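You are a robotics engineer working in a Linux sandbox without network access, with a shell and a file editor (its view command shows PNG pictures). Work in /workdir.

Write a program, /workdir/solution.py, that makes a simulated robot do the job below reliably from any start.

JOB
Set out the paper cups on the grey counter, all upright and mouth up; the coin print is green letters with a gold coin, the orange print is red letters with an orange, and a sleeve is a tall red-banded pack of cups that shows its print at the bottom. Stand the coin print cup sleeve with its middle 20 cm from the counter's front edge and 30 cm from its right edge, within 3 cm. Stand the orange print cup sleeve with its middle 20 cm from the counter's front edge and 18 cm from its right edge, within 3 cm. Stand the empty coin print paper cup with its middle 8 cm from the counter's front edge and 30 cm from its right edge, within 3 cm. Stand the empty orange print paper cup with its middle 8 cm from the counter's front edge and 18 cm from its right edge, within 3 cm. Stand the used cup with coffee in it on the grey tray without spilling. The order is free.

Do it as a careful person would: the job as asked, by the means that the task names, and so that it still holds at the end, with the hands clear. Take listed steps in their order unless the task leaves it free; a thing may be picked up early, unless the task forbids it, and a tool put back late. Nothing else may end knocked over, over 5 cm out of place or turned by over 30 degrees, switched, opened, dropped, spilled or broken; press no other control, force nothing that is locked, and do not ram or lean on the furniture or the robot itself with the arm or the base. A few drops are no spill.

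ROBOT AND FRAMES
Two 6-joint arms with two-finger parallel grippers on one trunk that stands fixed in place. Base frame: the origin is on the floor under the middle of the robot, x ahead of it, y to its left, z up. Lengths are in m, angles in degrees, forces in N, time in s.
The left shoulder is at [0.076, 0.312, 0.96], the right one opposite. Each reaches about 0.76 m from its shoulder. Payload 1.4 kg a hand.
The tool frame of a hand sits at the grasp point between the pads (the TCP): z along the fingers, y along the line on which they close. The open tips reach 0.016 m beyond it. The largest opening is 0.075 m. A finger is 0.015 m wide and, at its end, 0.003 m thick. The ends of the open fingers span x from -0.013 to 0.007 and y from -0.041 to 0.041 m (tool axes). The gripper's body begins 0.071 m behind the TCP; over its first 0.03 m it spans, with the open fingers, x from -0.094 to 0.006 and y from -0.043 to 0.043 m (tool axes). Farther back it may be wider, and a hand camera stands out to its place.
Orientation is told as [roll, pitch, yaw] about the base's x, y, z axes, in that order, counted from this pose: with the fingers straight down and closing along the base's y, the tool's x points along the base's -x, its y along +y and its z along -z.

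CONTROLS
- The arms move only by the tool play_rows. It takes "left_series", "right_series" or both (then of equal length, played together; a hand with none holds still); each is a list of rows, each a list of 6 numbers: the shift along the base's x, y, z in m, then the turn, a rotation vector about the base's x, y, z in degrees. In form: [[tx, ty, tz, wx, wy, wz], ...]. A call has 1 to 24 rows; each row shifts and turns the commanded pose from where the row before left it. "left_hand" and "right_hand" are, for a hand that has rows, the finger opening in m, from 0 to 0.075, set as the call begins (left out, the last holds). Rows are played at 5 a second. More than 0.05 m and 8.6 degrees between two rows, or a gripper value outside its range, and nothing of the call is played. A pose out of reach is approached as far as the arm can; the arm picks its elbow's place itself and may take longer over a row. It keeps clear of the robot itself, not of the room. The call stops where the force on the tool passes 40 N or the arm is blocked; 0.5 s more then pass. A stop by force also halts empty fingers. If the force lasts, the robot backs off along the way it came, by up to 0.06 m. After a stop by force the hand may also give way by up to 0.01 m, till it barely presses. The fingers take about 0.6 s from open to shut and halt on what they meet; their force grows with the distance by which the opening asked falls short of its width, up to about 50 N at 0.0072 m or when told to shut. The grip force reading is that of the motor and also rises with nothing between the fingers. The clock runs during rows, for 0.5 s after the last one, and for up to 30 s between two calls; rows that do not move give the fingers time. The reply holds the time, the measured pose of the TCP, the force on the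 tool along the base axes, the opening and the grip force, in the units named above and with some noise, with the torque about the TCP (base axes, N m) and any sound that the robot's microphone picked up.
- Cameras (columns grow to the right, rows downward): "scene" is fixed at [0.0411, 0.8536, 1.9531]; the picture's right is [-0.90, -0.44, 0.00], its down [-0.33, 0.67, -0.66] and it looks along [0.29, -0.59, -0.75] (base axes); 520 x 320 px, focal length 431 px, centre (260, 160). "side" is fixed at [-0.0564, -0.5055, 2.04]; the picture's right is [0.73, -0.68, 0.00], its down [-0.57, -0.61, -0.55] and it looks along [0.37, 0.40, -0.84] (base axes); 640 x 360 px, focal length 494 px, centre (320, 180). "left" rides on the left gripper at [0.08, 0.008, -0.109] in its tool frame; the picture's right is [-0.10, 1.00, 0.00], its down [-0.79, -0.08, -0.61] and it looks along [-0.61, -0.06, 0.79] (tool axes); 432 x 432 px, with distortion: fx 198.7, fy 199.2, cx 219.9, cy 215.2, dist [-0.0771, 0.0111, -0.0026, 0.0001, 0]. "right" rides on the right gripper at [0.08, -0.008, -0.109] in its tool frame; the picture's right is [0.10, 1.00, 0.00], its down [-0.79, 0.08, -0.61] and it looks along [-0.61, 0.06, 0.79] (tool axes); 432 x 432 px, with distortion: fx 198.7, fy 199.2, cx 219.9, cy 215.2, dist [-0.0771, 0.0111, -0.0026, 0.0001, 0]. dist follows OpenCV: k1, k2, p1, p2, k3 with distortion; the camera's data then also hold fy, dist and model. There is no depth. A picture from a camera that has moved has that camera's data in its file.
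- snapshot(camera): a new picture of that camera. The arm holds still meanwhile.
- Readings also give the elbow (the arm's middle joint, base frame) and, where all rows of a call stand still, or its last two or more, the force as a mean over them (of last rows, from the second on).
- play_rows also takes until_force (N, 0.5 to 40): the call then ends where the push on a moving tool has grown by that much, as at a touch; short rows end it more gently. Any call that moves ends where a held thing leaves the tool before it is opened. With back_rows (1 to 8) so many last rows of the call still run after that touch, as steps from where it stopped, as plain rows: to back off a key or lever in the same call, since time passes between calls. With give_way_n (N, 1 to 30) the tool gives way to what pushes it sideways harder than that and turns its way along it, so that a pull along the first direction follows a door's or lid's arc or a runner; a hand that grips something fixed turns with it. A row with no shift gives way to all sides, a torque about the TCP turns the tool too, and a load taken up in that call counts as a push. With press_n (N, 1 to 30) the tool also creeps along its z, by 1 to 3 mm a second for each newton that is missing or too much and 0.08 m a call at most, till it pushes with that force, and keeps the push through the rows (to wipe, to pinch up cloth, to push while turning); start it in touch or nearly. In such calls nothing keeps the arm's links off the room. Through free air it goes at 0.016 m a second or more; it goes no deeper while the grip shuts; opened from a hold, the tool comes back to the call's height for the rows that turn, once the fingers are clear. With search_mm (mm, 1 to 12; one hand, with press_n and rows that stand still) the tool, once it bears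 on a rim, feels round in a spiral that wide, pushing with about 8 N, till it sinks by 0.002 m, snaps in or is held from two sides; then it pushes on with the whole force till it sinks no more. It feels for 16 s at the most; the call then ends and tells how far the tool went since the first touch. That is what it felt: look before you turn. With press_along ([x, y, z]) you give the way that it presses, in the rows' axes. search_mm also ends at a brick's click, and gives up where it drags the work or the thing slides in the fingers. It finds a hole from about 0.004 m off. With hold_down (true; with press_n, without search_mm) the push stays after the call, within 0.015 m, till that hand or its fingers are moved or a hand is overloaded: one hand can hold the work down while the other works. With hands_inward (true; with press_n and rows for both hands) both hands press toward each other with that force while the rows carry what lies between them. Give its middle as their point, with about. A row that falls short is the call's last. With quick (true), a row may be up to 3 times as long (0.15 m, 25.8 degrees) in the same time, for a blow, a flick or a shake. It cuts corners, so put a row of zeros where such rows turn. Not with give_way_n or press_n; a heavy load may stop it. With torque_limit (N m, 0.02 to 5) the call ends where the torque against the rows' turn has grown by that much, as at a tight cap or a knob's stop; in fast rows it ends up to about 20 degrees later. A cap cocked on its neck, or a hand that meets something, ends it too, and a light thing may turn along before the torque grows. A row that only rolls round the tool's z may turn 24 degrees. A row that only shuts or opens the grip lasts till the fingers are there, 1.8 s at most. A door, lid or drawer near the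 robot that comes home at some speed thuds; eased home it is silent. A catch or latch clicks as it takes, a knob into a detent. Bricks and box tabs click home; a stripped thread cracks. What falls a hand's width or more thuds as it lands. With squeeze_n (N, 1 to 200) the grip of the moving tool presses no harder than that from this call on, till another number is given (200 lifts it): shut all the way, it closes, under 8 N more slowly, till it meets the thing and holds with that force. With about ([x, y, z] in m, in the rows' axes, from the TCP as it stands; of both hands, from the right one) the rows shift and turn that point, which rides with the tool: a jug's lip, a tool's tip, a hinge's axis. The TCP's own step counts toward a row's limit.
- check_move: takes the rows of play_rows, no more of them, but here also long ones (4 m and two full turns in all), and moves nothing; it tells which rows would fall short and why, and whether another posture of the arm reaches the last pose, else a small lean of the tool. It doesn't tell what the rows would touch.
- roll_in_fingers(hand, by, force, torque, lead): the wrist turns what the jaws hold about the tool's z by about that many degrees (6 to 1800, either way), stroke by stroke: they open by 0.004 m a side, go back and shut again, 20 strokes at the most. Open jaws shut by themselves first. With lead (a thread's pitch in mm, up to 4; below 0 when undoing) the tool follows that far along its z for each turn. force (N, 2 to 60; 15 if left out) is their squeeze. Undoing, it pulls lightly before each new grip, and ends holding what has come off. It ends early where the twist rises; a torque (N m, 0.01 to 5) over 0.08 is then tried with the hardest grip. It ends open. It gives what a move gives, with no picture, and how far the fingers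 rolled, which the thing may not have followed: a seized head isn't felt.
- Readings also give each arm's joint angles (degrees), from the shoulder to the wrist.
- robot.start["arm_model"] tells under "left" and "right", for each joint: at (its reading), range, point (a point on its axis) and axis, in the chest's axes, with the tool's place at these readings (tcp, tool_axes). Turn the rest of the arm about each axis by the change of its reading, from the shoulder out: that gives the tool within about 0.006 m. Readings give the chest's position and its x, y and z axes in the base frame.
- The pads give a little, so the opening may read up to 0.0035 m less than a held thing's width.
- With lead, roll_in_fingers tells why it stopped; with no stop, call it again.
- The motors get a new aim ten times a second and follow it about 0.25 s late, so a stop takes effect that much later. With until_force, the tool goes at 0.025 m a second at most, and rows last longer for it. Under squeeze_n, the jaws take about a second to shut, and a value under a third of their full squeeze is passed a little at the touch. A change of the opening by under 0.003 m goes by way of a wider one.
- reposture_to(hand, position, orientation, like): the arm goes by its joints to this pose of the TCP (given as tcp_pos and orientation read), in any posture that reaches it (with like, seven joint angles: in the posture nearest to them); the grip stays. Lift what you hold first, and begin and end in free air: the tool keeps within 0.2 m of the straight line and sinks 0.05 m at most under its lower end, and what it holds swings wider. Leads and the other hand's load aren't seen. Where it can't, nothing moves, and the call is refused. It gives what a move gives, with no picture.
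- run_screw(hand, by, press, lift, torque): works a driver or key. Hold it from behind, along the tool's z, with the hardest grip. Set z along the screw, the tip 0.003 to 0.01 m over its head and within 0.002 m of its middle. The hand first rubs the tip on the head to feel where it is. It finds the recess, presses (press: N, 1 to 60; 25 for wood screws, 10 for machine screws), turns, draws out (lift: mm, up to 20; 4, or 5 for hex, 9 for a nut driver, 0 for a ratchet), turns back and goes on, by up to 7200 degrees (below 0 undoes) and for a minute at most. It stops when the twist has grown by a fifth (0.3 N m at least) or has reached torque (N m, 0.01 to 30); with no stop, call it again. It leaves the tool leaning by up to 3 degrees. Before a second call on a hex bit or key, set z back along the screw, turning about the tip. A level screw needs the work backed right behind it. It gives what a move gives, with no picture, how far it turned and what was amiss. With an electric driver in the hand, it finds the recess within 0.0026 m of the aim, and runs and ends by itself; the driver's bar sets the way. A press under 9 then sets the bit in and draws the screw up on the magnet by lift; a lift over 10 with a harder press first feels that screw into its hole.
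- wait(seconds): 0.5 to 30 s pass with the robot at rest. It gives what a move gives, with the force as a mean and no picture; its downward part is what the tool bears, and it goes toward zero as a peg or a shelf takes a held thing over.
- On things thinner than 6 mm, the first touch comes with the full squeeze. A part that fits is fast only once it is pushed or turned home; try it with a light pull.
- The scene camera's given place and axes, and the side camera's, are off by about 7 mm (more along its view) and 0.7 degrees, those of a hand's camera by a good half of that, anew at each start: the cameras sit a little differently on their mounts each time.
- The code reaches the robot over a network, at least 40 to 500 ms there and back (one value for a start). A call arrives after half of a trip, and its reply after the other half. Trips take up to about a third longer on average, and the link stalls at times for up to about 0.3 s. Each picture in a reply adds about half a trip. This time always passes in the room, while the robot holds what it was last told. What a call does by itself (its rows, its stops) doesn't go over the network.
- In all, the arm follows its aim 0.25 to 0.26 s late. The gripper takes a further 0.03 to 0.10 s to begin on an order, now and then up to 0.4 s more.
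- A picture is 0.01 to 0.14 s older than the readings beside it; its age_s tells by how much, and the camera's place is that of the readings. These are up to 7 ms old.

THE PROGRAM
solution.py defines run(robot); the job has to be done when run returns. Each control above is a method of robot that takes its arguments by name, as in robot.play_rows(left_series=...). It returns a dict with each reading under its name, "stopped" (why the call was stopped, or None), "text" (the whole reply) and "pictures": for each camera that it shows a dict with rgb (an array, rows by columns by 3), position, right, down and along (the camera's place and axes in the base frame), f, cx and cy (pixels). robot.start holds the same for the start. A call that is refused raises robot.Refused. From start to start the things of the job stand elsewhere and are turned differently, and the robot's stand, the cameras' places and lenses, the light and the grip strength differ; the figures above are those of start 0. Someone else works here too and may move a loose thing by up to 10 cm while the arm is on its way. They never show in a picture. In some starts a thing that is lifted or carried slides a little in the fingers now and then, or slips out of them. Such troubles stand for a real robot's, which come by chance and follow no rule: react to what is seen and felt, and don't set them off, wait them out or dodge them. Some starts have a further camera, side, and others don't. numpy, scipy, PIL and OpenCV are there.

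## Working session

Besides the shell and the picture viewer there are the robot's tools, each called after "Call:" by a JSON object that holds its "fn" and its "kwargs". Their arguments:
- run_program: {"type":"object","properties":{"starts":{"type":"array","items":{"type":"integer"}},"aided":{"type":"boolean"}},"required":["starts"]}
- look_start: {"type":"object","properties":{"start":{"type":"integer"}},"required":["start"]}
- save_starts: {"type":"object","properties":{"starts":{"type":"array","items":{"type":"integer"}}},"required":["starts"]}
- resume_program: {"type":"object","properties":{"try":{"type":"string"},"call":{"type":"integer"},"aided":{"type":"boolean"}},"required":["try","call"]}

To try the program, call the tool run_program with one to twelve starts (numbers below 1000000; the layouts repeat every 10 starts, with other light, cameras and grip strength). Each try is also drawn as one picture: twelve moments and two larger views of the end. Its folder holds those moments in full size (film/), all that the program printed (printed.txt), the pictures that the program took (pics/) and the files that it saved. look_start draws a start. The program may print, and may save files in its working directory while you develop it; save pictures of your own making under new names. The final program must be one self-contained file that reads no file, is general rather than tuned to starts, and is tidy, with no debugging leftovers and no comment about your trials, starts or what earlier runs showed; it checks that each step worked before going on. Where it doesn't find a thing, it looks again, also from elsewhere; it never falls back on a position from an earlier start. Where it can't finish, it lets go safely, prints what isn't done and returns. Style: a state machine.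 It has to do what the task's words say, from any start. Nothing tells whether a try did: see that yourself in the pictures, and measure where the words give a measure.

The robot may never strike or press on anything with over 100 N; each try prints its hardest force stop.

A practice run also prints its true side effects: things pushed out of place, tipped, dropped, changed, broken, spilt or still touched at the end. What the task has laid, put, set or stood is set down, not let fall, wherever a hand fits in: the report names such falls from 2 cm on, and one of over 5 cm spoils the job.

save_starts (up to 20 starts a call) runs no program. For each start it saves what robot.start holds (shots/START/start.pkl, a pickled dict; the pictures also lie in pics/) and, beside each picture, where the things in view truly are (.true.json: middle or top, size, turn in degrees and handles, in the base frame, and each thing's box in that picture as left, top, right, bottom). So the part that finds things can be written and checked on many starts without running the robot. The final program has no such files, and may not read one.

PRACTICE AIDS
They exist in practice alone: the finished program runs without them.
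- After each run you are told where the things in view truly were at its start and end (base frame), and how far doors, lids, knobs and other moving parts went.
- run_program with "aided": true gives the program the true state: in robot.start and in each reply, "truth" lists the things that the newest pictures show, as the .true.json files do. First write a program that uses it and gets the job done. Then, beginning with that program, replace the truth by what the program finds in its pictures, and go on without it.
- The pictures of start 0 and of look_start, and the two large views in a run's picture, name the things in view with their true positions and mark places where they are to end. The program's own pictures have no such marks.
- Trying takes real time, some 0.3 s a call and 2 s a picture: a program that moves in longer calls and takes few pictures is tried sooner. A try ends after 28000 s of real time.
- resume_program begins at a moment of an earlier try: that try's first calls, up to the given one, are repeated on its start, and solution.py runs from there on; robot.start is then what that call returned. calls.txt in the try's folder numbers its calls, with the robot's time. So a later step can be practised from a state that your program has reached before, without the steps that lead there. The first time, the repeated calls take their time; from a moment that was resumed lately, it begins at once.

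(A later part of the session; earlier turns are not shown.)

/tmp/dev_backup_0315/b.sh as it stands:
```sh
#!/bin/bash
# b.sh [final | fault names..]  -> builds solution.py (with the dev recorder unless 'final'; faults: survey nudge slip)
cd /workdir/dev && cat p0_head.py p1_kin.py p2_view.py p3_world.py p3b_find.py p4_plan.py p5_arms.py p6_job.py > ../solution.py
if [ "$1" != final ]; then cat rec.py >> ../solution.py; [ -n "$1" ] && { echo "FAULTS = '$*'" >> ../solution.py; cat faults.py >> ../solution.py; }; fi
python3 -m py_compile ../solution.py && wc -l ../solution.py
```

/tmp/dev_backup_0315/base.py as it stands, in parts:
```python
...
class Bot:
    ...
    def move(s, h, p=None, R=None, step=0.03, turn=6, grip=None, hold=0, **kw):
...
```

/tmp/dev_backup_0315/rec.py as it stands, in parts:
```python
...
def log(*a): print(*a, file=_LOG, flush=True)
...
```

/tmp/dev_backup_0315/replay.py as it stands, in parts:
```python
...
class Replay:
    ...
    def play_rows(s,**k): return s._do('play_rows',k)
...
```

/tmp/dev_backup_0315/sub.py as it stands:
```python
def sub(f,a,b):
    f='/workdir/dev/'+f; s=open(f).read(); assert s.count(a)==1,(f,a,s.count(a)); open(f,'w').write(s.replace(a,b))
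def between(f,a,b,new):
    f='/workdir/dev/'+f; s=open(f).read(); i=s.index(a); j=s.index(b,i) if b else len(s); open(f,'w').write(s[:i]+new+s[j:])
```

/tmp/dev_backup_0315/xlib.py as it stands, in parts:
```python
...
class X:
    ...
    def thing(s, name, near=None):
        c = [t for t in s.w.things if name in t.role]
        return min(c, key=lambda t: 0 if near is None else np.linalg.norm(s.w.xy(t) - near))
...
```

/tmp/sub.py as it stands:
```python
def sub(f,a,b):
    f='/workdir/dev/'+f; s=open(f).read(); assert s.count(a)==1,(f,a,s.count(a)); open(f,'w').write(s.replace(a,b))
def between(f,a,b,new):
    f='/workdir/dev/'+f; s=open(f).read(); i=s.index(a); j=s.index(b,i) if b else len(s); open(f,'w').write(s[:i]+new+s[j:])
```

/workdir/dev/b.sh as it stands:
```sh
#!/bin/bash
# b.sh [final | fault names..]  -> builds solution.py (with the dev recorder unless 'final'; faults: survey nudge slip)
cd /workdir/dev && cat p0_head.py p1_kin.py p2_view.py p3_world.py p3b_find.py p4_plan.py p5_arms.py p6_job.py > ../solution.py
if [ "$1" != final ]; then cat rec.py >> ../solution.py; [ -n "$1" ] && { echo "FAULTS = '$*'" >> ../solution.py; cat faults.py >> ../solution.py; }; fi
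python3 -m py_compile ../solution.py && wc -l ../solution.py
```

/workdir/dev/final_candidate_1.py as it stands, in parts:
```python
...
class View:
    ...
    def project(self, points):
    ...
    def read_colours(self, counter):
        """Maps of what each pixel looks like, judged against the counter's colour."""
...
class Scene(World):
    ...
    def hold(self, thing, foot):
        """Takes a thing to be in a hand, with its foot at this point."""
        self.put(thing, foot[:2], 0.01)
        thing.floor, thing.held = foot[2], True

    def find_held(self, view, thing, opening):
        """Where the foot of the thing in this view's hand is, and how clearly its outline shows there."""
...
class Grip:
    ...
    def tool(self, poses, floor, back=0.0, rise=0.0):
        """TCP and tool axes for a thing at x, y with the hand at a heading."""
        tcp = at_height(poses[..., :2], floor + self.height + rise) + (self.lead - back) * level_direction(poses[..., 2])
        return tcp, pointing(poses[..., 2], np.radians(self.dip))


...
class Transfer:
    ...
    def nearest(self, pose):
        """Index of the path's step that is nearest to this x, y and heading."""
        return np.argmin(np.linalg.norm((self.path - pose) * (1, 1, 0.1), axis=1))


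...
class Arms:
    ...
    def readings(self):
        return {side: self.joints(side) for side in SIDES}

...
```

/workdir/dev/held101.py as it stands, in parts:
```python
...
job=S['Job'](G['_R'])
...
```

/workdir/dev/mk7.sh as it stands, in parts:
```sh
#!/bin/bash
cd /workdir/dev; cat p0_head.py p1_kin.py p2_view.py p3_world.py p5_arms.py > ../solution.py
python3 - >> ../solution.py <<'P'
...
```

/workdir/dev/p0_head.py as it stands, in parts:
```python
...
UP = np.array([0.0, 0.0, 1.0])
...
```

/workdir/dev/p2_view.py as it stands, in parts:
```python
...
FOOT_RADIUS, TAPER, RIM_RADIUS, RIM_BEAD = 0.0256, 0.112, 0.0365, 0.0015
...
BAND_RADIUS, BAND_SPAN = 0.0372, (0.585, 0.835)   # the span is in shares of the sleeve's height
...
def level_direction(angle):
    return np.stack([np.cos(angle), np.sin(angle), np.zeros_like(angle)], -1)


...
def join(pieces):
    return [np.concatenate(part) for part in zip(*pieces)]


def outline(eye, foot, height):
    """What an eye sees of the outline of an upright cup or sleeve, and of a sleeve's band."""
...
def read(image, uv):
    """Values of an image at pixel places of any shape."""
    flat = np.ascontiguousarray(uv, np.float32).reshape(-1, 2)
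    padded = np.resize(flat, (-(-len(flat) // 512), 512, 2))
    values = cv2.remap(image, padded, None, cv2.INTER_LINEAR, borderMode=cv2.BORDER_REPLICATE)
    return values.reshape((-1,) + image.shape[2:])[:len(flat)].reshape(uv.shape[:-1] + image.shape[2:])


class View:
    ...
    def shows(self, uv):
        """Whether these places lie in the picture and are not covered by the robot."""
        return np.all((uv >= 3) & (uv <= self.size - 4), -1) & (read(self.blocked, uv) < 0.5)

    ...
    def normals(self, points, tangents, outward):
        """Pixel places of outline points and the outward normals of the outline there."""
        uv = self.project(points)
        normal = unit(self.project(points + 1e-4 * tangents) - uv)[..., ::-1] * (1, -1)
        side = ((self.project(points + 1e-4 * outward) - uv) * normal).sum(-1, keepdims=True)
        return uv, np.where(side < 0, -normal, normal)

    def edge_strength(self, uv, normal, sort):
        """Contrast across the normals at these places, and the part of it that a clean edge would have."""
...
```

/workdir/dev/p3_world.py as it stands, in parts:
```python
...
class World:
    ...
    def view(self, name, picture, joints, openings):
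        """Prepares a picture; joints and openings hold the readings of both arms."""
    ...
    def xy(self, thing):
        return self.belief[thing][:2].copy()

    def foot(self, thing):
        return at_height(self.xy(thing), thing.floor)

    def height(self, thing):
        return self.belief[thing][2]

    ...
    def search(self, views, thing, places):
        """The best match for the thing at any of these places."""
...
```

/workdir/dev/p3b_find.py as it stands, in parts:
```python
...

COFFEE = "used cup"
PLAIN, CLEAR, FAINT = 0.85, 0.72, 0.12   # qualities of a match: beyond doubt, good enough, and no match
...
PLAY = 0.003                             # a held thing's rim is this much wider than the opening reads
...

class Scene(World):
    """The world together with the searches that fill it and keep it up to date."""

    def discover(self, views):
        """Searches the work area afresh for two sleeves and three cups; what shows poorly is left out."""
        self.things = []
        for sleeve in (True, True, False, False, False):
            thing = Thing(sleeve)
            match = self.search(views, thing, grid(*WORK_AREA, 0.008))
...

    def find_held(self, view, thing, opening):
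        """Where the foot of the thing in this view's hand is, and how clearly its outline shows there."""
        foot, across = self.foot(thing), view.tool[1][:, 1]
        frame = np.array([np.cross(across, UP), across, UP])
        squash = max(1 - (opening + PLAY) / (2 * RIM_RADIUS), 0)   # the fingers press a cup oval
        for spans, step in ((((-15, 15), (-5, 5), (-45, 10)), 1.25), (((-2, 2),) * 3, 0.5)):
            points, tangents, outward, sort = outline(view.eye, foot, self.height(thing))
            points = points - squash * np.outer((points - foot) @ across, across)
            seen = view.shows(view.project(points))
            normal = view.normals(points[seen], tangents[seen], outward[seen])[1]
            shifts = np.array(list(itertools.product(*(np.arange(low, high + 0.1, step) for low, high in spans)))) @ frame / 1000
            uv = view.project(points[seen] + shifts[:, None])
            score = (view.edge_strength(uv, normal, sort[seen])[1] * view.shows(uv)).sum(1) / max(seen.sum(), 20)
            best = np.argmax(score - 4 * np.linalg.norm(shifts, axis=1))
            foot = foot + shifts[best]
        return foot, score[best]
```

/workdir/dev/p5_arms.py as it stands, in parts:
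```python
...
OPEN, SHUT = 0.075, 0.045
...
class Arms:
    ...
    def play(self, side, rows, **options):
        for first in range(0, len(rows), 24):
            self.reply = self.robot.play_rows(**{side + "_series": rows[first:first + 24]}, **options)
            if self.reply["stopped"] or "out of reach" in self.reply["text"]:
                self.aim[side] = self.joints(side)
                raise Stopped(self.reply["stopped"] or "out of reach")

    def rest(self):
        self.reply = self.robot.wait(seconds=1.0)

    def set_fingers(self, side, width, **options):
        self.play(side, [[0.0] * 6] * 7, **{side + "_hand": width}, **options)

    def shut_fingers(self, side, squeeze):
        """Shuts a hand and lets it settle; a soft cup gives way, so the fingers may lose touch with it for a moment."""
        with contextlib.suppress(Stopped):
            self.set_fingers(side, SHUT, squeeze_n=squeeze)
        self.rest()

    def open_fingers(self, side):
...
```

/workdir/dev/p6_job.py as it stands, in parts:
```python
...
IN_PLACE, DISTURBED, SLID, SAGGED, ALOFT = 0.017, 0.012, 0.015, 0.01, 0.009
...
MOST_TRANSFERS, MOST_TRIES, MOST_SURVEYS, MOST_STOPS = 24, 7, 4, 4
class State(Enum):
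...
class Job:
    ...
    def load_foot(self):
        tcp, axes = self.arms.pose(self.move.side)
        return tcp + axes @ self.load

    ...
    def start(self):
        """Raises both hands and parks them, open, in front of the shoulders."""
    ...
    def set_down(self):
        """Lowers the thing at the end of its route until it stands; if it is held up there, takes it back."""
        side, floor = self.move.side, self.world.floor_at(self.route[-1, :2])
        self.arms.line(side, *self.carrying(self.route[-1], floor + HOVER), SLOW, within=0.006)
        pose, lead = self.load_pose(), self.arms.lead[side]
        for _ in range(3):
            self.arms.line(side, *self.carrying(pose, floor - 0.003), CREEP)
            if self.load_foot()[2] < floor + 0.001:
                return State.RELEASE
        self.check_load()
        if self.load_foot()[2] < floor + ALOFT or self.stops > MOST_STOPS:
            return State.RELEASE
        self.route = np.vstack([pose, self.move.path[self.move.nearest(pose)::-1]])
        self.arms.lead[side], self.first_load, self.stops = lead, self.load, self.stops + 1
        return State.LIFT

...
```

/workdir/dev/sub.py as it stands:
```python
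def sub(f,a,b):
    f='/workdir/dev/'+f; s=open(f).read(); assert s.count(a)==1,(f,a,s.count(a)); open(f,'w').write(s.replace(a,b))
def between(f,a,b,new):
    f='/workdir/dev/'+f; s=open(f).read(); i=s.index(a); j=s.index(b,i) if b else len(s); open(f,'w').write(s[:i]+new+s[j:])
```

```bash
cd /workdir; for d in runs/0[2-4]*; do [ -f $d/log.txt ] || continue; python3 - $d <<'E'
import sys,re
d=sys.argv[1]; role=''; ev=[]; tgt=''
for l in open(d+'/log.txt'):
    if 'MOVE' in l: role=' '.join(l.split()[1:3])
    if 'target err' in l: tgt=' '.join(re.findall(r'z -?[\d.]+ tilt \d+',l))
    m=re.search(r'held: moved by \[(.*)\] foot z (\S+) clear (\S+)',l)
    if m:
        v=[float(x) for x in m[1].split()]
        if v[2]<-6 or float(m[3])<0.55: ev.append(f'{role} dz {v[2]} foot {m[2]} clear {m[3]} ({tgt})')
if ev: print(d,*ev[:6],sep='\n     ')
E
done
```

```text
runs/020_start46
     used cup dz -7.0 foot 25.6 clear 0.96 (z 25.5 tilt 1)
runs/026_start52
     orange sleeve dz -8.8 foot 9.8 clear 0.73 (z 6.0 tilt 1)
runs/026_start55
     used cup dz -11.7 foot 23.1 clear 0.94 (z 24.5 tilt 2)
     used cup dz -7.0 foot 29.3 clear 0.86 (z 29.5 tilt 1)
runs/026_start58
     used cup dz -6.8 foot 28.0 clear 0.86 (z 26.5 tilt 12)
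runs/026_start60
     used cup dz -7.5 foot 24.9 clear 0.91 (z 23.5 tilt 1)
runs/026_start63
     used cup dz -8.0 foot 26.6 clear 0.87 (z 26.5 tilt 2)
runs/027_start64
     coin sleeve dz -8.7 foot 6.0 clear 0.69 (z 0.5 tilt 0)
runs/027_start65
     coin cup dz -19.2 foot -0.9 clear 0.85 (z 0.5 tilt 0)
     orange cup dz -14.2 foot 0.9 clear 0.85 (z 1.5 tilt 2)
runs/027_start66
     coin sleeve dz -17.5 foot 7.5 clear 0.69 (z 0.5 tilt 1)
     used cup dz -12.5 foot 24.4 clear 0.94 (z 24.5 tilt 5)
runs/027_start67
     coin sleeve dz -6.8 foot 9.8 clear 0.69 (z 6.5 tilt 1)
     coin sleeve dz -0.8 foot 4.3 clear 0.54 (z 10.5 tilt 1)
runs/027_start68
     coin cup dz -20.5 foot 0.6 clear 0.80 (z 0.5 tilt 0)
     orange cup dz -17.5 foot 1.0 clear 0.87 (z 0.5 tilt 1)
runs/027_start69
     orange cup dz -20.5 foot -0.3 clear 0.86 (z 0.5 tilt 0)
runs/031_start77
     used cup dz -7.0 foot 2.0 clear 0.53 ()
     used cup dz -10.5 foot 25.1 clear 0.94 ()
     coin sleeve dz -13.3 foot 4.3 clear 0.85 ()
runs/037_start87
     used cup dz -8.2 foot 28.3 clear 0.84 (z 28.5 tilt 6)
runs/037_start88
     coin sleeve dz -7.3 foot 8.1 clear 0.71 (z 9.5 tilt 2)
runs/037_start89
     coin sleeve dz -6.3 foot 12.7 clear 0.73 (z 14.5 tilt 1)
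runs/038_start90
     orange sleeve dz -11.3 foot 4.7 clear 0.68 (z 2.0 tilt 1)
runs/038_start92
     used cup dz -7.5 foot 27.3 clear 0.88 (z 27.5 tilt 1)
     used cup dz -7.5 foot 27.4 clear 0.85 (z 28.5 tilt 1)
runs/038_start94
     orange sleeve dz 6.2 foot 25.4 clear 0.52 (z 23.0 tilt 1)
     orange sleeve dz 0.8 foot 3.4 clear 0.49 (z 1.0 tilt 1)
```

View /tmp/m.png

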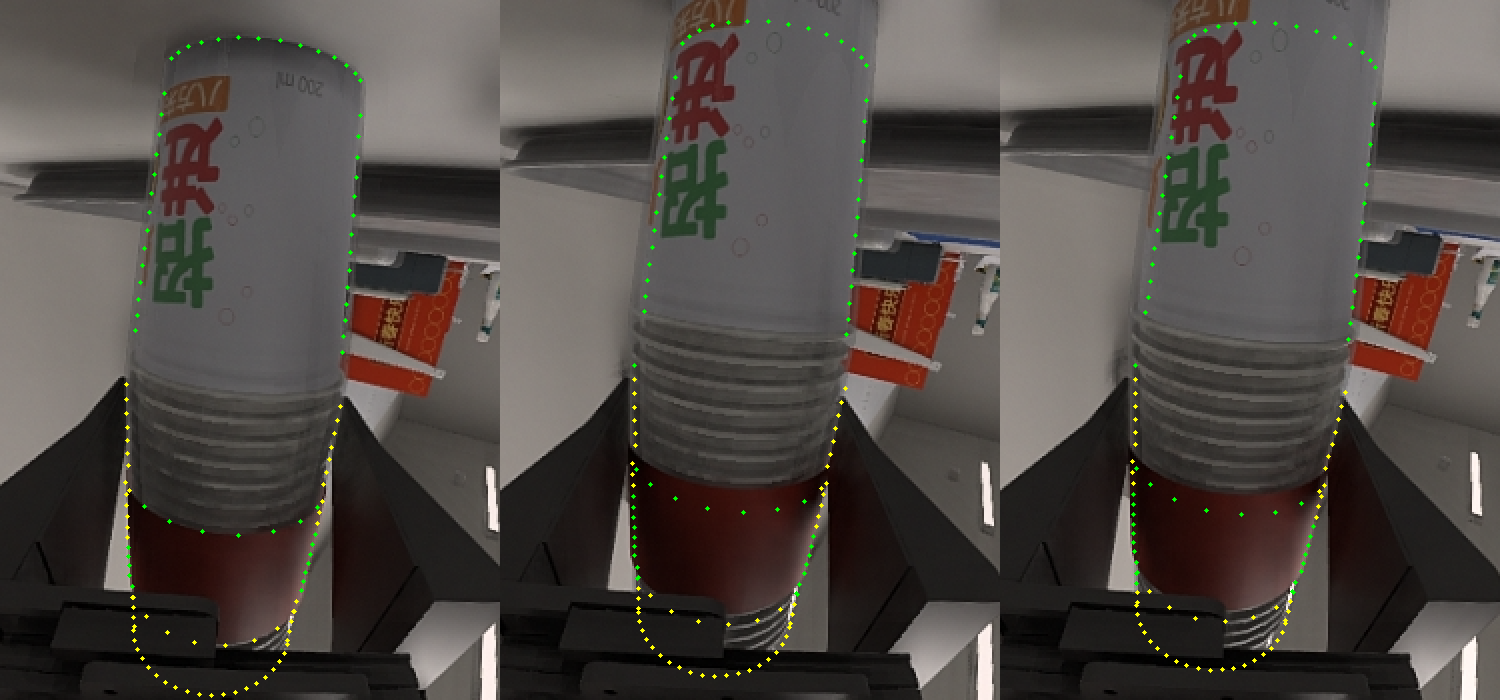

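```bash
cd /workdir; cat > dev/heldset.py <<'E'
# heldset.py RUN : replays an aided run with its own solution and keeps every find_held input with the truth
import sys,os,runpy,pickle,numpy as np
sys.path.insert(0,'/workdir/dev')
from replay import *
d=os.path.abspath(sys.argv[1]); name=os.path.basename(d); os.makedirs('/tmp/rp_'+name,exist_ok=True); os.chdir('/tmp/rp_'+name)
S=runpy.run_path(d+'/solution.py'); G=S['Job'].run.__globals__; R=Replay(d); out=[]
f=S['Scene'].find_held
def g(self,view,thing,opening):
    i=max(k for k in range(R.k) if R.calls[k][0]=='snapshot' and R.calls[k][1]['camera']==view.name)
    T=[t for k in range(i,R.k) for t in R.calls[k][2].get('truth',[]) if ('cup sleeve' if thing.sleeve else 'paper cup') in t['name'] and 'centre' in t]
    t=min(T,key=lambda t:np.linalg.norm(np.array(t['centre'][:2])-self.xy(thing)),default=None)
    r=f(self,view,thing,opening)
    out.append(dict(file=R.files[i],pic={k:v for k,v in R.calls[i][2]['pictures'][view.name].items() if k!='rgb'},name=view.name,eye=view.eye,axes=view.axes,tool=view.tool,
        colour=self.colour[view.name],blocked=np.packbits(view.blocked>0.5),sleeve=thing.sleeve,role=thing.role,foot=self.foot(thing),height=self.height(thing),opening=opening,truth=t,old=r))
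    return r
S['Scene'].find_held=g
try: S['run'](R)
except End: pass
pickle.dump(out,open('/workdir/dev/held/'+name+'.pkl','wb')); print(name,len(out),R.k,len(R.calls))
E
mkdir -p dev/held; (export OMP_NUM_THREADS=1 OPENBLAS_NUM_THREADS=1; printf '%s\n' 038_start90 038_start94 037_start88 037_start89 040_start101 038_start92 027_start64 027_start66 027_start67 026_start52 038_start93 038_start95 037_start86 037_start87 | xargs -P2 -I{} python3 dev/heldset.py runs/{} > /tmp/heldset.log 2>&1 &) 
cat > solution.py <<'E'
def run(robot):
    print(robot.start["text"])
    r = robot.play_rows(right_series=[[0.0]*6]*2)
    print(r["text"])
E
```

```text
(no output)
```

Call:
{"fn": "resume_program", "kwargs": {"try": "039_start101", "call": 163, "aided": true}}

```text
start 101: the program ran to its end; ended at 238 s after 1 calls; force stops 0; side effects: none; picture: runs/041_start101/film.png
truly, at the start (base frame, m): orange print paper cup middle [0.512, 0.03, 0.939], turned -90.0 degrees; tray top [0.689, 0.255, 0.904], turned -4.0 degrees; orange print paper cup middle [0.583, -0.111, 0.939], turned -131.0 degrees; service counter top [0.48, 0.39, 0.9], turned -90.0 degrees; coin print paper cup middle [0.397, 0.037, 0.939], turned 163.0 degrees; coin print cup sleeve middle [0.631, 0.013, 1.002], turned -154.0 degrees; orange print cup sleeve middle [0.579, -0.27, 1.005], turned -43.0 degrees; microfibre cloth middle [0.51, 0.619, 0.903], its own corners [[0.345, 0.789, 0.903], [0.343, 0.465, 0.904], [0.666, 0.457, 0.903], [0.668, 0.779, 0.905]], 100% lying open; sorting tray middle [0.689, 0.255, 0.911], turned -4.0 degrees; left stock cupboard door middle [0.394, 0.314, 0.51], turned to 0.0 degrees (shut 0.0, open 108.0); ink pad middle [0.732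, -0.27, 0.908], turned -90.0 degrees; right stock cupboard door middle [0.394, -0.134, 0.51], turned to 0.0 degrees (shut 0.0, open 108.0)
truly, at the end (base frame, m): orange print paper cup middle [0.512, 0.03, 0.939], turned -90.0 degrees; tray top [0.689, 0.255, 0.904], turned -4.0 degrees; orange print paper cup middle [0.432, -0.2, 0.939], turned -131.0 degrees; service counter top [0.48, 0.39, 0.9], turned -90.0 degrees; coin print paper cup middle [0.397, 0.037, 0.939], turned 163.0 degrees; coin print cup sleeve middle [0.628, 0.008, 1.002], turned -156.0 degrees; orange print cup sleeve middle [0.579, -0.27, 1.005], turned -43.0 degrees; rubber stamp middle [0.752, -0.14, 0.939], turned -90.0 degrees; sorting tray middle [0.689, 0.255, 0.911], turned -4.0 degrees; ink pad middle [0.732, -0.27, 0.908], turned -90.0 degrees
truly, parts that move: left stock cupboard door turns from 0 (shut) to 108 (open) degrees: 0 at the start, 0 to 0 on the way, 0 at the end; right stock cupboard door turns from 0 (shut) to 108 (open) degrees: 0 at the start, 0 to 0 on the way, 0 at the end; light switch rocker turns from -7 (shut) to 7 (open) degrees: 7 at the start, 7 to 7 on the way, 7 at the end
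time_s: 236.8
left_tcp_pos: [0.2311, 0.3156, 1.1281]
left_orientation: [-0.2, -49.8, 5.6]
left_wrist_force: [1.1, 0.0, 0.1]
left_mean force: [-0.01, 0.51, 0.0]
left_torque: [0.0, 0.01, -0.03]
left_gripper_width: 0.0752
left_grasp_force: 0.0
left_joint angles: [-5.3, -45.4, 0.0, 106.3, 69.4, 90.0, 0.2]
left_elbow: [-0.1054, 0.2834, 1.1462]
right_tcp_pos: [0.6122, 0.0016, 1.0336]
right_orientation: [-28.9, -81.3, 88.5]
right_wrist_force: [-0.4, 0.0, 0.0]
right_mean force: [0.25, 0.08, 0.49]
right_torque: [0.01, 0.02, -0.01]
right_gripper_width: 0.0751
right_grasp_force: 0.1
right_joint angles: [19.6, 37.0, 0.0, 80.3, -17.5, 50.7, -10.5]
right_elbow: [0.2289, -0.24, 1.1711]
right hand out of reach, approached as far as the arm can: row 1 (row 1: the arm can't take that pose from this posture; short by 0.0 m and 5.0 degrees)
right joints allow a turn about the tool's z of: [130.0, -100.0]
chest position: [0.0001, -0.0001, 0.9601]
chest axes: [[1.0, 0.0, 0.0], [0.0, 1.0, 0.0], [0.0, 0.0, 1.0]]
time_s: 238.1
left_tcp_pos: [0.2311, 0.3156, 1.1281]
left_orientation: [-0.2, -49.8, 5.6]
left_wrist_force: [-0.7, 1.7, -0.5]
left_mean force: [-0.1, 0.56, 0.08]
left_torque: [0.04, 0.01, -0.01]
left_gripper_width: 0.0752
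left_grasp_force: 0.0
left_joint angles: [-5.3, -45.4, 0.0, 106.3, 69.4, 90.0, 0.2]
left_elbow: [-0.1054, 0.2834, 1.1462]
right_tcp_pos: [0.6122, 0.0016, 1.0336]
right_orientation: [-28.9, -81.3, 88.5]
right_wrist_force: [0.9, -0.9, 0.8]
right_mean force: [0.11, 0.1, 0.57]
right_torque: [0.0, -0.01, 0.01]
right_gripper_width: 0.0751
right_grasp_force: 0.0
right_joint angles: [19.6, 37.0, 0.0, 80.3, -17.5, 50.7, -10.5]
right_elbow: [0.2289, -0.24, 1.1711]
right joints allow a turn about the tool's z of: [130.0, -100.0]
chest position: [0.0001, -0.0001, 0.9601]
chest axes: [[1.0, 0.0, 0.0], [0.0, 1.0, 0.0], [0.0, 0.0, 1.0]]
```

```bash
cd /workdir/dev; python3 - <<'E'
from sub import *
sub('p5_arms.py','''    def set_fingers(self, side, width, **options):
        self.play(side, [[0.0] * 6] * 7, **{side + "_hand": width}, **options)
''','''    def set_fingers(self, side, width, **options):
        """Orders an opening while the arm stands still; only the opening read afterwards tells whether it worked."""
        with contextlib.suppress(Stopped):
            self.play(side, [[0.0] * 6] * 7, **{side + "_hand": width}, **options)
''')
sub('p5_arms.py','''        with contextlib.suppress(Stopped):
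            self.set_fingers(side, SHUT, squeeze_n=squeeze)
        self.rest()
''','''        self.set_fingers(side, SHUT, squeeze_n=squeeze)
        self.rest()
''')
E
sleep 560; cat /tmp/heldset.log
```

```text
All five things stand in their places.
038_start94 30 403 403
All five things stand in their places.
038_start90 28 439 439
All five things stand in their places.
037_start88 18 305 305
All five things stand in their places.
037_start89 25 375 375
All five things stand in their places.
040_start101 16 242 242
All five things stand in their places.
038_start92 33 492 492
CARRY was cut short: fault: slipped
CARRY was cut short: fault: slipped
All five things stand in their places.
027_start64 23 331 331
CARRY was cut short: fault: slipped
CARRY was cut short: fault: slipped
All five things stand in their places.
027_start67 23 314 314
CARRY was cut short: fault: slipped
CARRY was cut short: fault: slipped
All five things stand in their places.
027_start66 28 381 381
All five things stand in their places.
026_start52 21 237 237
All five things stand in their places.
038_start93 22 338 338
All five things stand in their places.
038_start95 25 350 350
All five things stand in their places.
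037_start86 25 336 336
All five things stand in their places.
037_start87 27 357 357
```

```bash
cd /workdir; cat >> dev/held101.py <<'E'
out=[]
for n,z in (('101',None),('111',0),('114',None),('124',0),('149',0),('177',0)):
    p=json.load(open(f'/workdir/runs/039_start101/pics/{n}_right.json')); fn=f'/workdir/runs/039_start101/pics/{n}_right.png'
    v=w.view('right',dict(p,rgb=np.array(Image.open(fn).convert('RGB'))),job.arms.readings(),{'left':.075,'right':.072})
    w.hold(th,v.tool[0]+v.tool[1]@load0)
    out.append(dict(file=fn,pic=p,name='right',eye=v.eye,axes=v.axes,tool=v.tool,colour=w.colour['right'],blocked=np.packbits(v.blocked>0.5),sleeve=True,role=th.role,foot=w.foot(th),height=w.height(th),opening=.072,
        truth=dict(centre=[*w.xy(th),1.002+(.003 if z is None else 0)],size=[0,0,.204],tilt=0),old=w.find_held(v,th,.072)))
pickle.dump(out,open('/workdir/dev/held/039_start101.pkl','wb'))
E
cp runs/040_start101/solution.py solution.py; python3 dev/held101.py >/dev/null 2>&1; ls dev/held
cat > dev/heldeval.py <<'E'
# heldeval.py [solution] : find_held on the kept pictures, from the real and from shifted priors
import sys,glob,pickle,runpy,numpy as np,time
from PIL import Image
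np.set_printoptions(precision=1,suppress=True,linewidth=200)
S=runpy.run_path(sys.argv[1] if len(sys.argv)>1 else '/workdir/solution.py')
class W:
    def foot(s,t): return s.f
    def height(s,t): return s.h
def load():
    for f in sorted(glob.glob('/workdir/dev/held/*.pkl')):
        for r in pickle.load(open(f,'rb')):
            t=r['truth']
            if not t or np.linalg.norm(np.array(t['centre'][:2])-r['foot'][:2])>0.02: continue
            v=S['View'](r['name'],dict(r['pic'],rgb=np.array(Image.open(r['file']).convert('RGB'))))
            v.eye,v.axes,v.tool=r['eye'],r['axes'],r['tool']; v.blocked=np.unpackbits(r['blocked']).reshape(432,432).astype(np.float32); v.read_colours(r['colour'])
            yield r,v,np.array([*t['centre'][:2],t['centre'][2]-t['size'][2]/2])
def held(r,v,f):
    w=W(); w.f,w.h=f,r['height']; return S['Scene'].find_held(w,v,S['Thing'](r['sleeve']),r['opening'])
if __name__=='__main__':
    res={}; t0=time.time(); n=0
    for r,v,true in load():
        kind='sleeve' if r['sleeve'] else 'cup'
        for case in ('real','+15','+28','nofoot'):
            f=r['foot'].copy()
            if case!='real': f[2]=true[2]+(0.028 if case=='+28' else 0.015)
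            if case=='nofoot':
                if not r['sleeve']: continue
                row=v.project(S['outline'](v.eye,true+(0,0,0.004),r['height'])[0][28:42])[:,1].max(); v.blocked[:int(max(row,0))+3]=1
            foot,c=held(r,v,f); e=(foot-true)*1000; n+=1
            ah=np.cross(v.tool[1][:,1],(0,0,1)); res.setdefault((kind,case),[]).append((e@ah,e@v.tool[1][:,1],e[2],c))
            if case=='real' and (abs(e[2])>6 or c<0.55): print('  ',r['file'][14:],kind,'err',e,'clear %.2f'%c,'tilt',r['truth'].get('tilt'),'true z %.1f'%(1000*(true[2]-.9)))
    for k,a in sorted(res.items()):
        a=np.array(a); print(k,len(a),'mean',a[:,:3].mean(0),'sd',a[:,:3].std(0),'|z|>6:',(abs(a[:,2])>6).sum(),'clear pct',np.percentile(a[:,3],[0,5,50]).round(2).tolist())
    print('s/call',(time.time()-t0)/n)
E
python3 dev/heldeval.py dev/final_candidate_1.py
```

```text
026_start52.pkl
027_start64.pkl
027_start66.pkl
027_start67.pkl
037_start86.pkl
037_start87.pkl
037_start88.pkl
037_start89.pkl
038_start90.pkl
038_start92.pkl
038_start93.pkl
038_start94.pkl
038_start95.pkl
039_start101.pkl
040_start101.pkl
   026_start52/pics/190_right.png sleeve err [-0.4  0.2 13.3] clear 0.66 tilt 0 true z -0.0
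   027_start66/pics/110_left.png sleeve err [ 7.2 -4.2  7. ] clear 0.69 tilt 1 true z 0.5
   027_start67/pics/239_right.png sleeve err [ 4.9 -2.1  3.8] clear 0.54 tilt 2 true z 0.5
   038_start94/pics/401_right.png sleeve err [6.7 2.6 2.4] clear 0.52 tilt 1 true z 23.0
   038_start94/pics/407_right.png sleeve err [7.2 2.  2.4] clear 0.49 tilt 1 true z 1.0
   039_start101/pics/101_right.png sleeve err [-0.5  3.2 14.4] clear 0.47 tilt 0 true z 3.0
   039_start101/pics/111_right.png sleeve err [-3.3  1.8 10.5] clear 0.48 tilt 0 true z 0.0
   039_start101/pics/124_right.png sleeve err [-3.6  0.3 11.8] clear 0.50 tilt 0 true z 0.0
   039_start101/pics/149_right.png sleeve err [-3.9 -1.8 12.9] clear 0.51 tilt 0 true z 0.0
   039_start101/pics/177_right.png sleeve err [-3.4 -0.9 12.8] clear 0.52 tilt 0 true z 0.0
('cup', '+15') 181 mean [ 3.2 -1.5 -0.2] sd [3.4 2.6 1.7] |z|>6: 3 clear pct [0.57, 0.76, 0.9]
('cup', '+28') 181 mean [ 5.  -1.5  1.6] sd [5.1 2.6 9.4] |z|>6: 26 clear pct [0.44, 0.62, 0.88]
('cup', 'real') 181 mean [ 2.8 -1.5 -0.1] sd [2.5 2.6 0.8] |z|>6: 0 clear pct [0.73, 0.83, 0.91]
('sleeve', '+15') 138 mean [-0.4 -2.9  3.8] sd [4.6 3.3 5. ] |z|>6: 36 clear pct [0.42, 0.5, 0.71]
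('sleeve', '+28') 138 mean [-2.8 -3.   9.5] sd [5.7 3.5 9. ] |z|>6: 74 clear pct [0.41, 0.47, 0.61]
('sleeve', 'nofoot') 138 mean [-0.6 -3.  10.2] sd [5.4 3.5 5.5] |z|>6: 101 clear pct [0.41, 0.47, 0.58]
('sleeve', 'real') 138 mean [-0.1 -2.8  1.6] sd [3.4 3.3 3.1] |z|>6: 7 clear pct [0.47, 0.54, 0.73]
s/call 0.09625202292176686
```

```bash
cd /workdir/dev; python3 - <<'E'
s=open('p3b_find.py').read()
i=s.index('    def find_held(')
s=s[:i]+'''    def find_held(self, view, thing, opening):
        """Where the foot of the thing in this view's hand is, and how clearly its outline shows there."""
        foot, height, across = self.foot(thing), self.height(thing), view.tool[1][:, 1]
        frame = np.array([np.cross(across, UP), across, UP])
        squash = max(1 - (opening + PLAY) / (2 * RIM_RADIUS), 0)   # the fingers press a cup oval
        for spans, step in ((((-15, 15), (-5, 5), (-45, 10)), 1.25), (((-2, 2),) * 3, 0.5)):
            points, tangents, outward, sort = outline(view.eye, foot, height)
            points = points - squash * np.outer((points - foot) @ across, across)
            shifts = np.array(list(itertools.product(*(np.arange(low, high + 0.1, step) for low, high in spans)))) @ frame / 1000
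            uv = view.project(points + shifts[:, None])
            seen, edges = view.shows(uv), view.edge_strength(uv, view.normals(points, tangents, outward)[1], sort)[1]
            clearness = (edges * seen).sum(1) / np.maximum(seen.sum(1), 20)
            score = ((edges - NEUTRAL) * seen).sum(1) / max(seen.sum(1).max(), 20) - PEN * np.linalg.norm(shifts, axis=1)
            if thing.sleeve:
                score += BANDW * band_fit(view, foot + shifts, height)
            best = np.argmax(score)
            foot = foot + shifts[best]
        return foot, clearness[best]
'''
s=s.replace('''class Scene(World):''','''def band_fit(view, feet, height):
    """For a sleeve at each of these feet: how well its band's lower edge parts red above from not red below."""
    facing = np.arctan2(*(view.eye - feet[0])[1::-1])
    rises = np.array([-0.008, -0.004, -0.0015, 0.0015, 0.004, 0.008])[:, None, None]
    hoops = BAND_RADIUS * level_direction(facing + np.linspace(-0.6, 0.6, 5)) + (BAND_SPAN[0] * height + rises) * UP
    uv = view.project(feet[:, None, None] + hoops)
    return (read(view.band, uv) * view.shows(uv) * np.sign(rises[..., 0])).mean((1, 2))


class Scene(World):''')
s=s.replace('COFFEE = "used cup"','import os\nNEUTRAL, PEN, BANDW = map(float, os.environ["HP"].split())\nCOFFEE = "used cup"')
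open('p3b_find.py','w').write(s)
E
./b.sh final; export OMP_NUM_THREADS=1 OPENBLAS_NUM_THREADS=1; (HP="0.3 4 0.3" python3 heldeval.py > /tmp/a.txt & HP="0.5 2 0.3" python3 heldeval.py > /tmp/b.txt; wait); cat /tmp/a.txt /tmp/b.txt
```

```text
1686 ../solution.py
   038_start92/pics/481_left.png sleeve err [4.1 3.2 6.7] clear 0.71 tilt 1 true z 19.5
   038_start94/pics/401_right.png sleeve err [ 6.1 -2.3 -0.1] clear 0.55 tilt 1 true z 23.0
   038_start94/pics/407_right.png sleeve err [6.8 0.3 2.4] clear 0.53 tilt 1 true z 1.0
('cup', '+15') 181 mean [ 4.2 -1.6 -0. ] sd [4.2 2.7 1.4] |z|>6: 2 clear pct [0.71, 0.8, 0.9]
('cup', '+28') 181 mean [ 4.5 -1.6  0.2] sd [4.9 2.7 2. ] |z|>6: 7 clear pct [0.61, 0.77, 0.91]
('cup', 'real') 181 mean [ 3.4 -1.6 -0.2] sd [3.3 2.5 1. ] |z|>6: 0 clear pct [0.74, 0.83, 0.91]
('sleeve', '+15') 138 mean [-0.1 -2.9  1.5] sd [3.6 3.2 2.2] |z|>6: 3 clear pct [0.54, 0.6, 0.74]
('sleeve', '+28') 138 mean [-0.  -3.   1.6] sd [3.8 3.2 2.3] |z|>6: 4 clear pct [0.52, 0.59, 0.74]
('sleeve', 'nofoot') 138 mean [ 1.  -3.   2.4] sd [3.5 3.2 2.3] |z|>6: 8 clear pct [0.53, 0.6, 0.74]
('sleeve', 'real') 138 mean [-0.5 -2.9  1.2] sd [3.5 3.3 2. ] |z|>6: 1 clear pct [0.53, 0.63, 0.75]
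s/call 0.213589351906624
   038_start92/pics/481_left.png sleeve err [3.9 3.9 6.7] clear 0.71 tilt 1 true z 19.5
('cup', '+15') 181 mean [ 3.4 -1.6 -0.1] sd [3.3 2.6 1.1] |z|>6: 1 clear pct [0.72, 0.83, 0.91]
('cup', '+28') 181 mean [ 3.3 -1.6 -0.1] sd [3.8 2.6 1.2] |z|>6: 1 clear pct [0.67, 0.83, 0.91]
('cup', 'real') 181 mean [ 3.1 -1.6 -0.1] sd [2.9 2.5 1. ] |z|>6: 0 clear pct [0.74, 0.84, 0.91]
('sleeve', '+15') 138 mean [-0.8 -3.   0.9] sd [3.3 3.3 1.8] |z|>6: 0 clear pct [0.55, 0.63, 0.75]
('sleeve', '+28') 138 mean [-0.8 -3.   1. ] sd [3.5 3.3 1.9] |z|>6: 1 clear pct [0.55, 0.64, 0.75]
('sleeve', 'nofoot') 138 mean [-0.3 -3.   1.4] sd [3.3 3.3 2.1] |z|>6: 2 clear pct [0.55, 0.64, 0.75]
('sleeve', 'real') 138 mean [-0.8 -3.   1. ] sd [3.4 3.4 1.9] |z|>6: 1 clear pct [0.56, 0.64, 0.75]
s/call 0.21284658636676668
```

```bash
cd /workdir/dev; sed -i "s/'clear pct'/'max',abs(a[:,:3]).max(0),'clear pct'/" heldeval.py; export OMP_NUM_THREADS=1 OPENBLAS_NUM_THREADS=1; (HP="0.5 3 0.4" python3 heldeval.py > /tmp/a.txt & HP="0.6 3 0.5" python3 heldeval.py > /tmp/b.txt; wait); cat /tmp/a.txt /tmp/b.txt
```

```text
('cup', '+15') 181 mean [ 3.3 -1.6 -0. ] sd [3.3 2.6 1.1] |z|>6: 1 max [16.7  7.2  6.2] clear pct [0.72, 0.83, 0.91]
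('cup', '+28') 181 mean [ 3.5 -1.6  0. ] sd [4.  2.6 1.5] |z|>6: 3 max [25.8  8.7  8. ] clear pct [0.67, 0.82, 0.91]
('cup', 'real') 181 mean [ 3.  -1.6 -0.1] sd [2.8 2.5 0.9] |z|>6: 0 max [20.4  7.2  4.3] clear pct [0.74, 0.84, 0.91]
('sleeve', '+15') 138 mean [-0.7 -3.   1. ] sd [3.3 3.3 1.9] |z|>6: 1 max [11.4 10.6  6.5] clear pct [0.55, 0.63, 0.75]
('sleeve', '+28') 138 mean [-0.7 -3.   1.1] sd [3.5 3.3 2. ] |z|>6: 1 max [11.4 10.6  6.7] clear pct [0.55, 0.63, 0.74]
('sleeve', 'nofoot') 138 mean [-0.1 -3.   1.6] sd [3.3 3.3 2.1] |z|>6: 2 max [11.4 10.6  7. ] clear pct [0.55, 0.64, 0.75]
('sleeve', 'real') 138 mean [-0.8 -3.   1. ] sd [3.4 3.3 1.8] |z|>6: 0 max [10.9 10.9  5.4] clear pct [0.56, 0.64, 0.75]
s/call 0.20008493340723046
('cup', '+15') 181 mean [ 2.9 -1.5 -0.1] sd [2.7 2.6 0.9] |z|>6: 0 max [13.1  7.2  3. ] clear pct [0.75, 0.83, 0.91]
('cup', '+28') 181 mean [ 2.9 -1.6  0.1] sd [3.  2.7 2.6] |z|>6: 2 max [16.6  7.2 31. ] clear pct [0.67, 0.83, 0.92]
('cup', 'real') 181 mean [ 2.9 -1.6 -0.1] sd [2.5 2.5 0.8] |z|>6: 0 max [10.3  7.2  3. ] clear pct [0.74, 0.84, 0.92]
('sleeve', '+15') 138 mean [-1.  -3.   0.9] sd [3.2 3.4 1.8] |z|>6: 1 max [11.4 10.6  6.5] clear pct [0.55, 0.63, 0.75]
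('sleeve', '+28') 138 mean [-0.9 -3.   0.9] sd [3.3 3.4 1.9] |z|>6: 0 max [11.4 10.6  5.5] clear pct [0.55, 0.63, 0.75]
('sleeve', 'nofoot') 138 mean [-0.5 -3.   1.3] sd [3.3 3.3 2.2] |z|>6: 2 max [11.4 10.6  7. ] clear pct [0.55, 0.63, 0.75]
('sleeve', 'real') 138 mean [-1.  -3.1  0.8] sd [3.3 3.4 1.8] |z|>6: 0 max [10.9 10.9  5.2] clear pct [0.56, 0.64, 0.75]
s/call 0.20227769390088782
```

```bash
cd /workdir/dev; python3 - <<'E'
from sub import *
sub('p3b_find.py','import os\nNEUTRAL, PEN, BANDW = map(float, os.environ["HP"].split())\n','')
sub('p3b_find.py','(edges - NEUTRAL) * seen).sum(1) / max(seen.sum(1).max(), 20) - PEN * np','(edges - 0.57) * seen).sum(1) / max(seen.sum(1).max(), 20) - 3 * np')
sub('p3b_find.py','''            if thing.sleeve:
                score += BANDW *''','''            if thing.sleeve:   # its foot may be out of the picture
                score += 0.5 *''')
sub('p6_job.py','''until it stands; if it is held up there, takes it back."""''','''until it stands; if it is held up at a new place, takes it back."""''')
sub('p6_job.py','''        if self.load_foot()[2] < floor + ALOFT or self.stops > MOST_STOPS:
            return State.RELEASE
        self.route = np.vstack([pose, self.move.path[self.move.nearest(pose)::-1]])
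''','''        back = self.move.path[self.move.nearest(pose)::-1]
        if self.load_foot()[2] < floor + ALOFT or len(back) == 1 or self.stops > MOST_STOPS:
            return State.RELEASE
        self.route = np.vstack([pose, back])
''')
E
./b.sh final; python3 heldeval.py; ./b.sh; diff final_candidate_1.py ../solution.py | head -90
```

```text
1685 ../solution.py
('cup', '+15') 181 mean [ 3.  -1.5 -0.1] sd [2.7 2.6 0.9] |z|>6: 0 max [13.1  7.2  3. ] clear pct [0.75, 0.83, 0.91]
('cup', '+28') 181 mean [ 2.9 -1.6 -0.1] sd [3.  2.6 1.2] |z|>6: 1 max [16.6  7.2  6.7] clear pct [0.67, 0.83, 0.92]
('cup', 'real') 181 mean [ 2.9 -1.6 -0.1] sd [2.5 2.5 0.8] |z|>6: 0 max [10.3  7.2  3. ] clear pct [0.74, 0.84, 0.91]
('sleeve', '+15') 138 mean [-0.9 -3.   1. ] sd [3.3 3.3 1.8] |z|>6: 1 max [11.4 10.6  6.5] clear pct [0.55, 0.63, 0.75]
('sleeve', '+28') 138 mean [-0.8 -3.   1. ] sd [3.4 3.3 1.9] |z|>6: 1 max [11.4 10.6  6.7] clear pct [0.55, 0.63, 0.75]
('sleeve', 'nofoot') 138 mean [-0.4 -3.   1.4] sd [3.3 3.3 2.1] |z|>6: 2 max [11.4 10.6  7. ] clear pct [0.55, 0.63, 0.75]
('sleeve', 'real') 138 mean [-1.  -3.1  0.9] sd [3.4 3.3 1.9] |z|>6: 0 max [10.9 10.9  5.4] clear pct [0.56, 0.64, 0.75]
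s/call 0.18215080004304512
1757 ../solution.py
764a765,773
> def band_fit(view, feet, height):
>     """For a sleeve at each of these feet: how well its band's lower edge parts red above from not red below."""
>     facing = np.arctan2(*(view.eye - feet[0])[1::-1])
>     rises = np.array([-0.008, -0.004, -0.0015, 0.0015, 0.004, 0.008])[:, None, None]
>     hoops = BAND_RADIUS * level_direction(facing + np.linspace(-0.6, 0.6, 5)) + (BAND_SPAN[0] * height + rises) * UP
>     uv = view.project(feet[:, None, None] + hoops)
>     return (read(view.band, uv) * view.shows(uv) * np.sign(rises[..., 0])).mean((1, 2))
> 
> 
940c949
<         foot, across = self.foot(thing), view.tool[1][:, 1]
---
>         foot, height, across = self.foot(thing), self.height(thing), view.tool[1][:, 1]
944c953
<             points, tangents, outward, sort = outline(view.eye, foot, self.height(thing))
---
>             points, tangents, outward, sort = outline(view.eye, foot, height)
946,947d954
<             seen = view.shows(view.project(points))
<             normal = view.normals(points[seen], tangents[seen], outward[seen])[1]
949,951c956,962
<             uv = view.project(points[seen] + shifts[:, None])
<             score = (view.edge_strength(uv, normal, sort[seen])[1] * view.shows(uv)).sum(1) / max(seen.sum(), 20)
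<             best = np.argmax(score - 4 * np.linalg.norm(shifts, axis=1))
---
>             uv = view.project(points + shifts[:, None])
>             seen, edges = view.shows(uv), view.edge_strength(uv, view.normals(points, tangents, outward)[1], sort)[1]
>             clearness = (edges * seen).sum(1) / np.maximum(seen.sum(1), 20)
>             score = ((edges - 0.57) * seen).sum(1) / max(seen.sum(1).max(), 20) - 3 * np.linalg.norm(shifts, axis=1)
>             if thing.sleeve:   # its foot may be out of the picture
>                 score += 0.5 * band_fit(view, foot + shifts, height)
>             best = np.argmax(score)
953c964
<         return foot, score[best]
---
>         return foot, clearness[best]
1311c1322,1324
<         self.play(side, [[0.0] * 6] * 7, **{side + "_hand": width}, **options)
---
>         """Orders an opening while the arm stands still; only the opening read afterwards tells whether it worked."""
>         with contextlib.suppress(Stopped):
>             self.play(side, [[0.0] * 6] * 7, **{side + "_hand": width}, **options)
1315,1316c1328
<         with contextlib.suppress(Stopped):
<             self.set_fingers(side, SHUT, squeeze_n=squeeze)
---
>         self.set_fingers(side, SHUT, squeeze_n=squeeze)
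1629c1641
<         """Lowers the thing at the end of its route until it stands; if it is held up there, takes it back."""
---
>         """Lowers the thing at the end of its route until it stands; if it is held up at a new place, takes it back."""
1638c1650,1651
<         if self.load_foot()[2] < floor + ALOFT or self.stops > MOST_STOPS:
---
>         back = self.move.path[self.move.nearest(pose)::-1]
>         if self.load_foot()[2] < floor + ALOFT or len(back) == 1 or self.stops > MOST_STOPS:
1640c1653
<         self.route = np.vstack([pose, self.move.path[self.move.nearest(pose)::-1]])
---
>         self.route = np.vstack([pose, back])
1672a1686,1757
> 
> 
> # ================= DEV ONLY: recorder and log =================
> import pickle, time as _time, traceback
> np.set_printoptions(precision=3, suppress=True, linewidth=200)
> _LOG = open('log.txt', 'w')
> def log(*a): print(*a, file=_LOG, flush=True)
> def _mm(x): return (np.asarray(x) * 1000).round(1)
> class _Rec:
>     def __init__(s, robot): s.r = robot; s.start = robot.start; s.Refused = robot.Refused; s.calls = []; s.truth = {}; s.n = 0
>     def _do(s, name, kw):
>         r = getattr(s.r, name)(**kw); s.calls.append((name, kw, dict(r, pictures={c: {k: v for k, v in p.items() if k != 'rgb'} for c, p in r.get('pictures', {}).items()})))
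>         if r.get('heard') or r.get('stopped'): log('   !! call', len(s.calls), 'heard', r.get('heard'), 'stopped', r.get('stopped'))
>         return r
>     def play_rows(s, **kw): return s._do('play_rows', kw)
>     def snapshot(s, **kw):
>         r = s._do('snapshot', kw); s.n += 1
>         for t in r.get('truth', []):
>             if 'cup sleeve' in t['name'] or 'paper cup' in t['name']: s.truth.setdefault(s.n, []).append(t)
>         return r
>     def wait(s, **kw): return s._do('wait', kw)
> def _wrap(cls, name, after):
>     f = getattr(cls, name)
>     def g(self, *a, **k):
>         r = f(self, *a, **k); after(self, r, *a, **k); return r
>     setattr(cls, name, g)
> def _err(w, t):
>     T = [x for n in range(_R.n - 3, _R.n + 1) for x in _R.truth.get(n, []) if ('sleeve' in x['name']) == t.sleeve]
```

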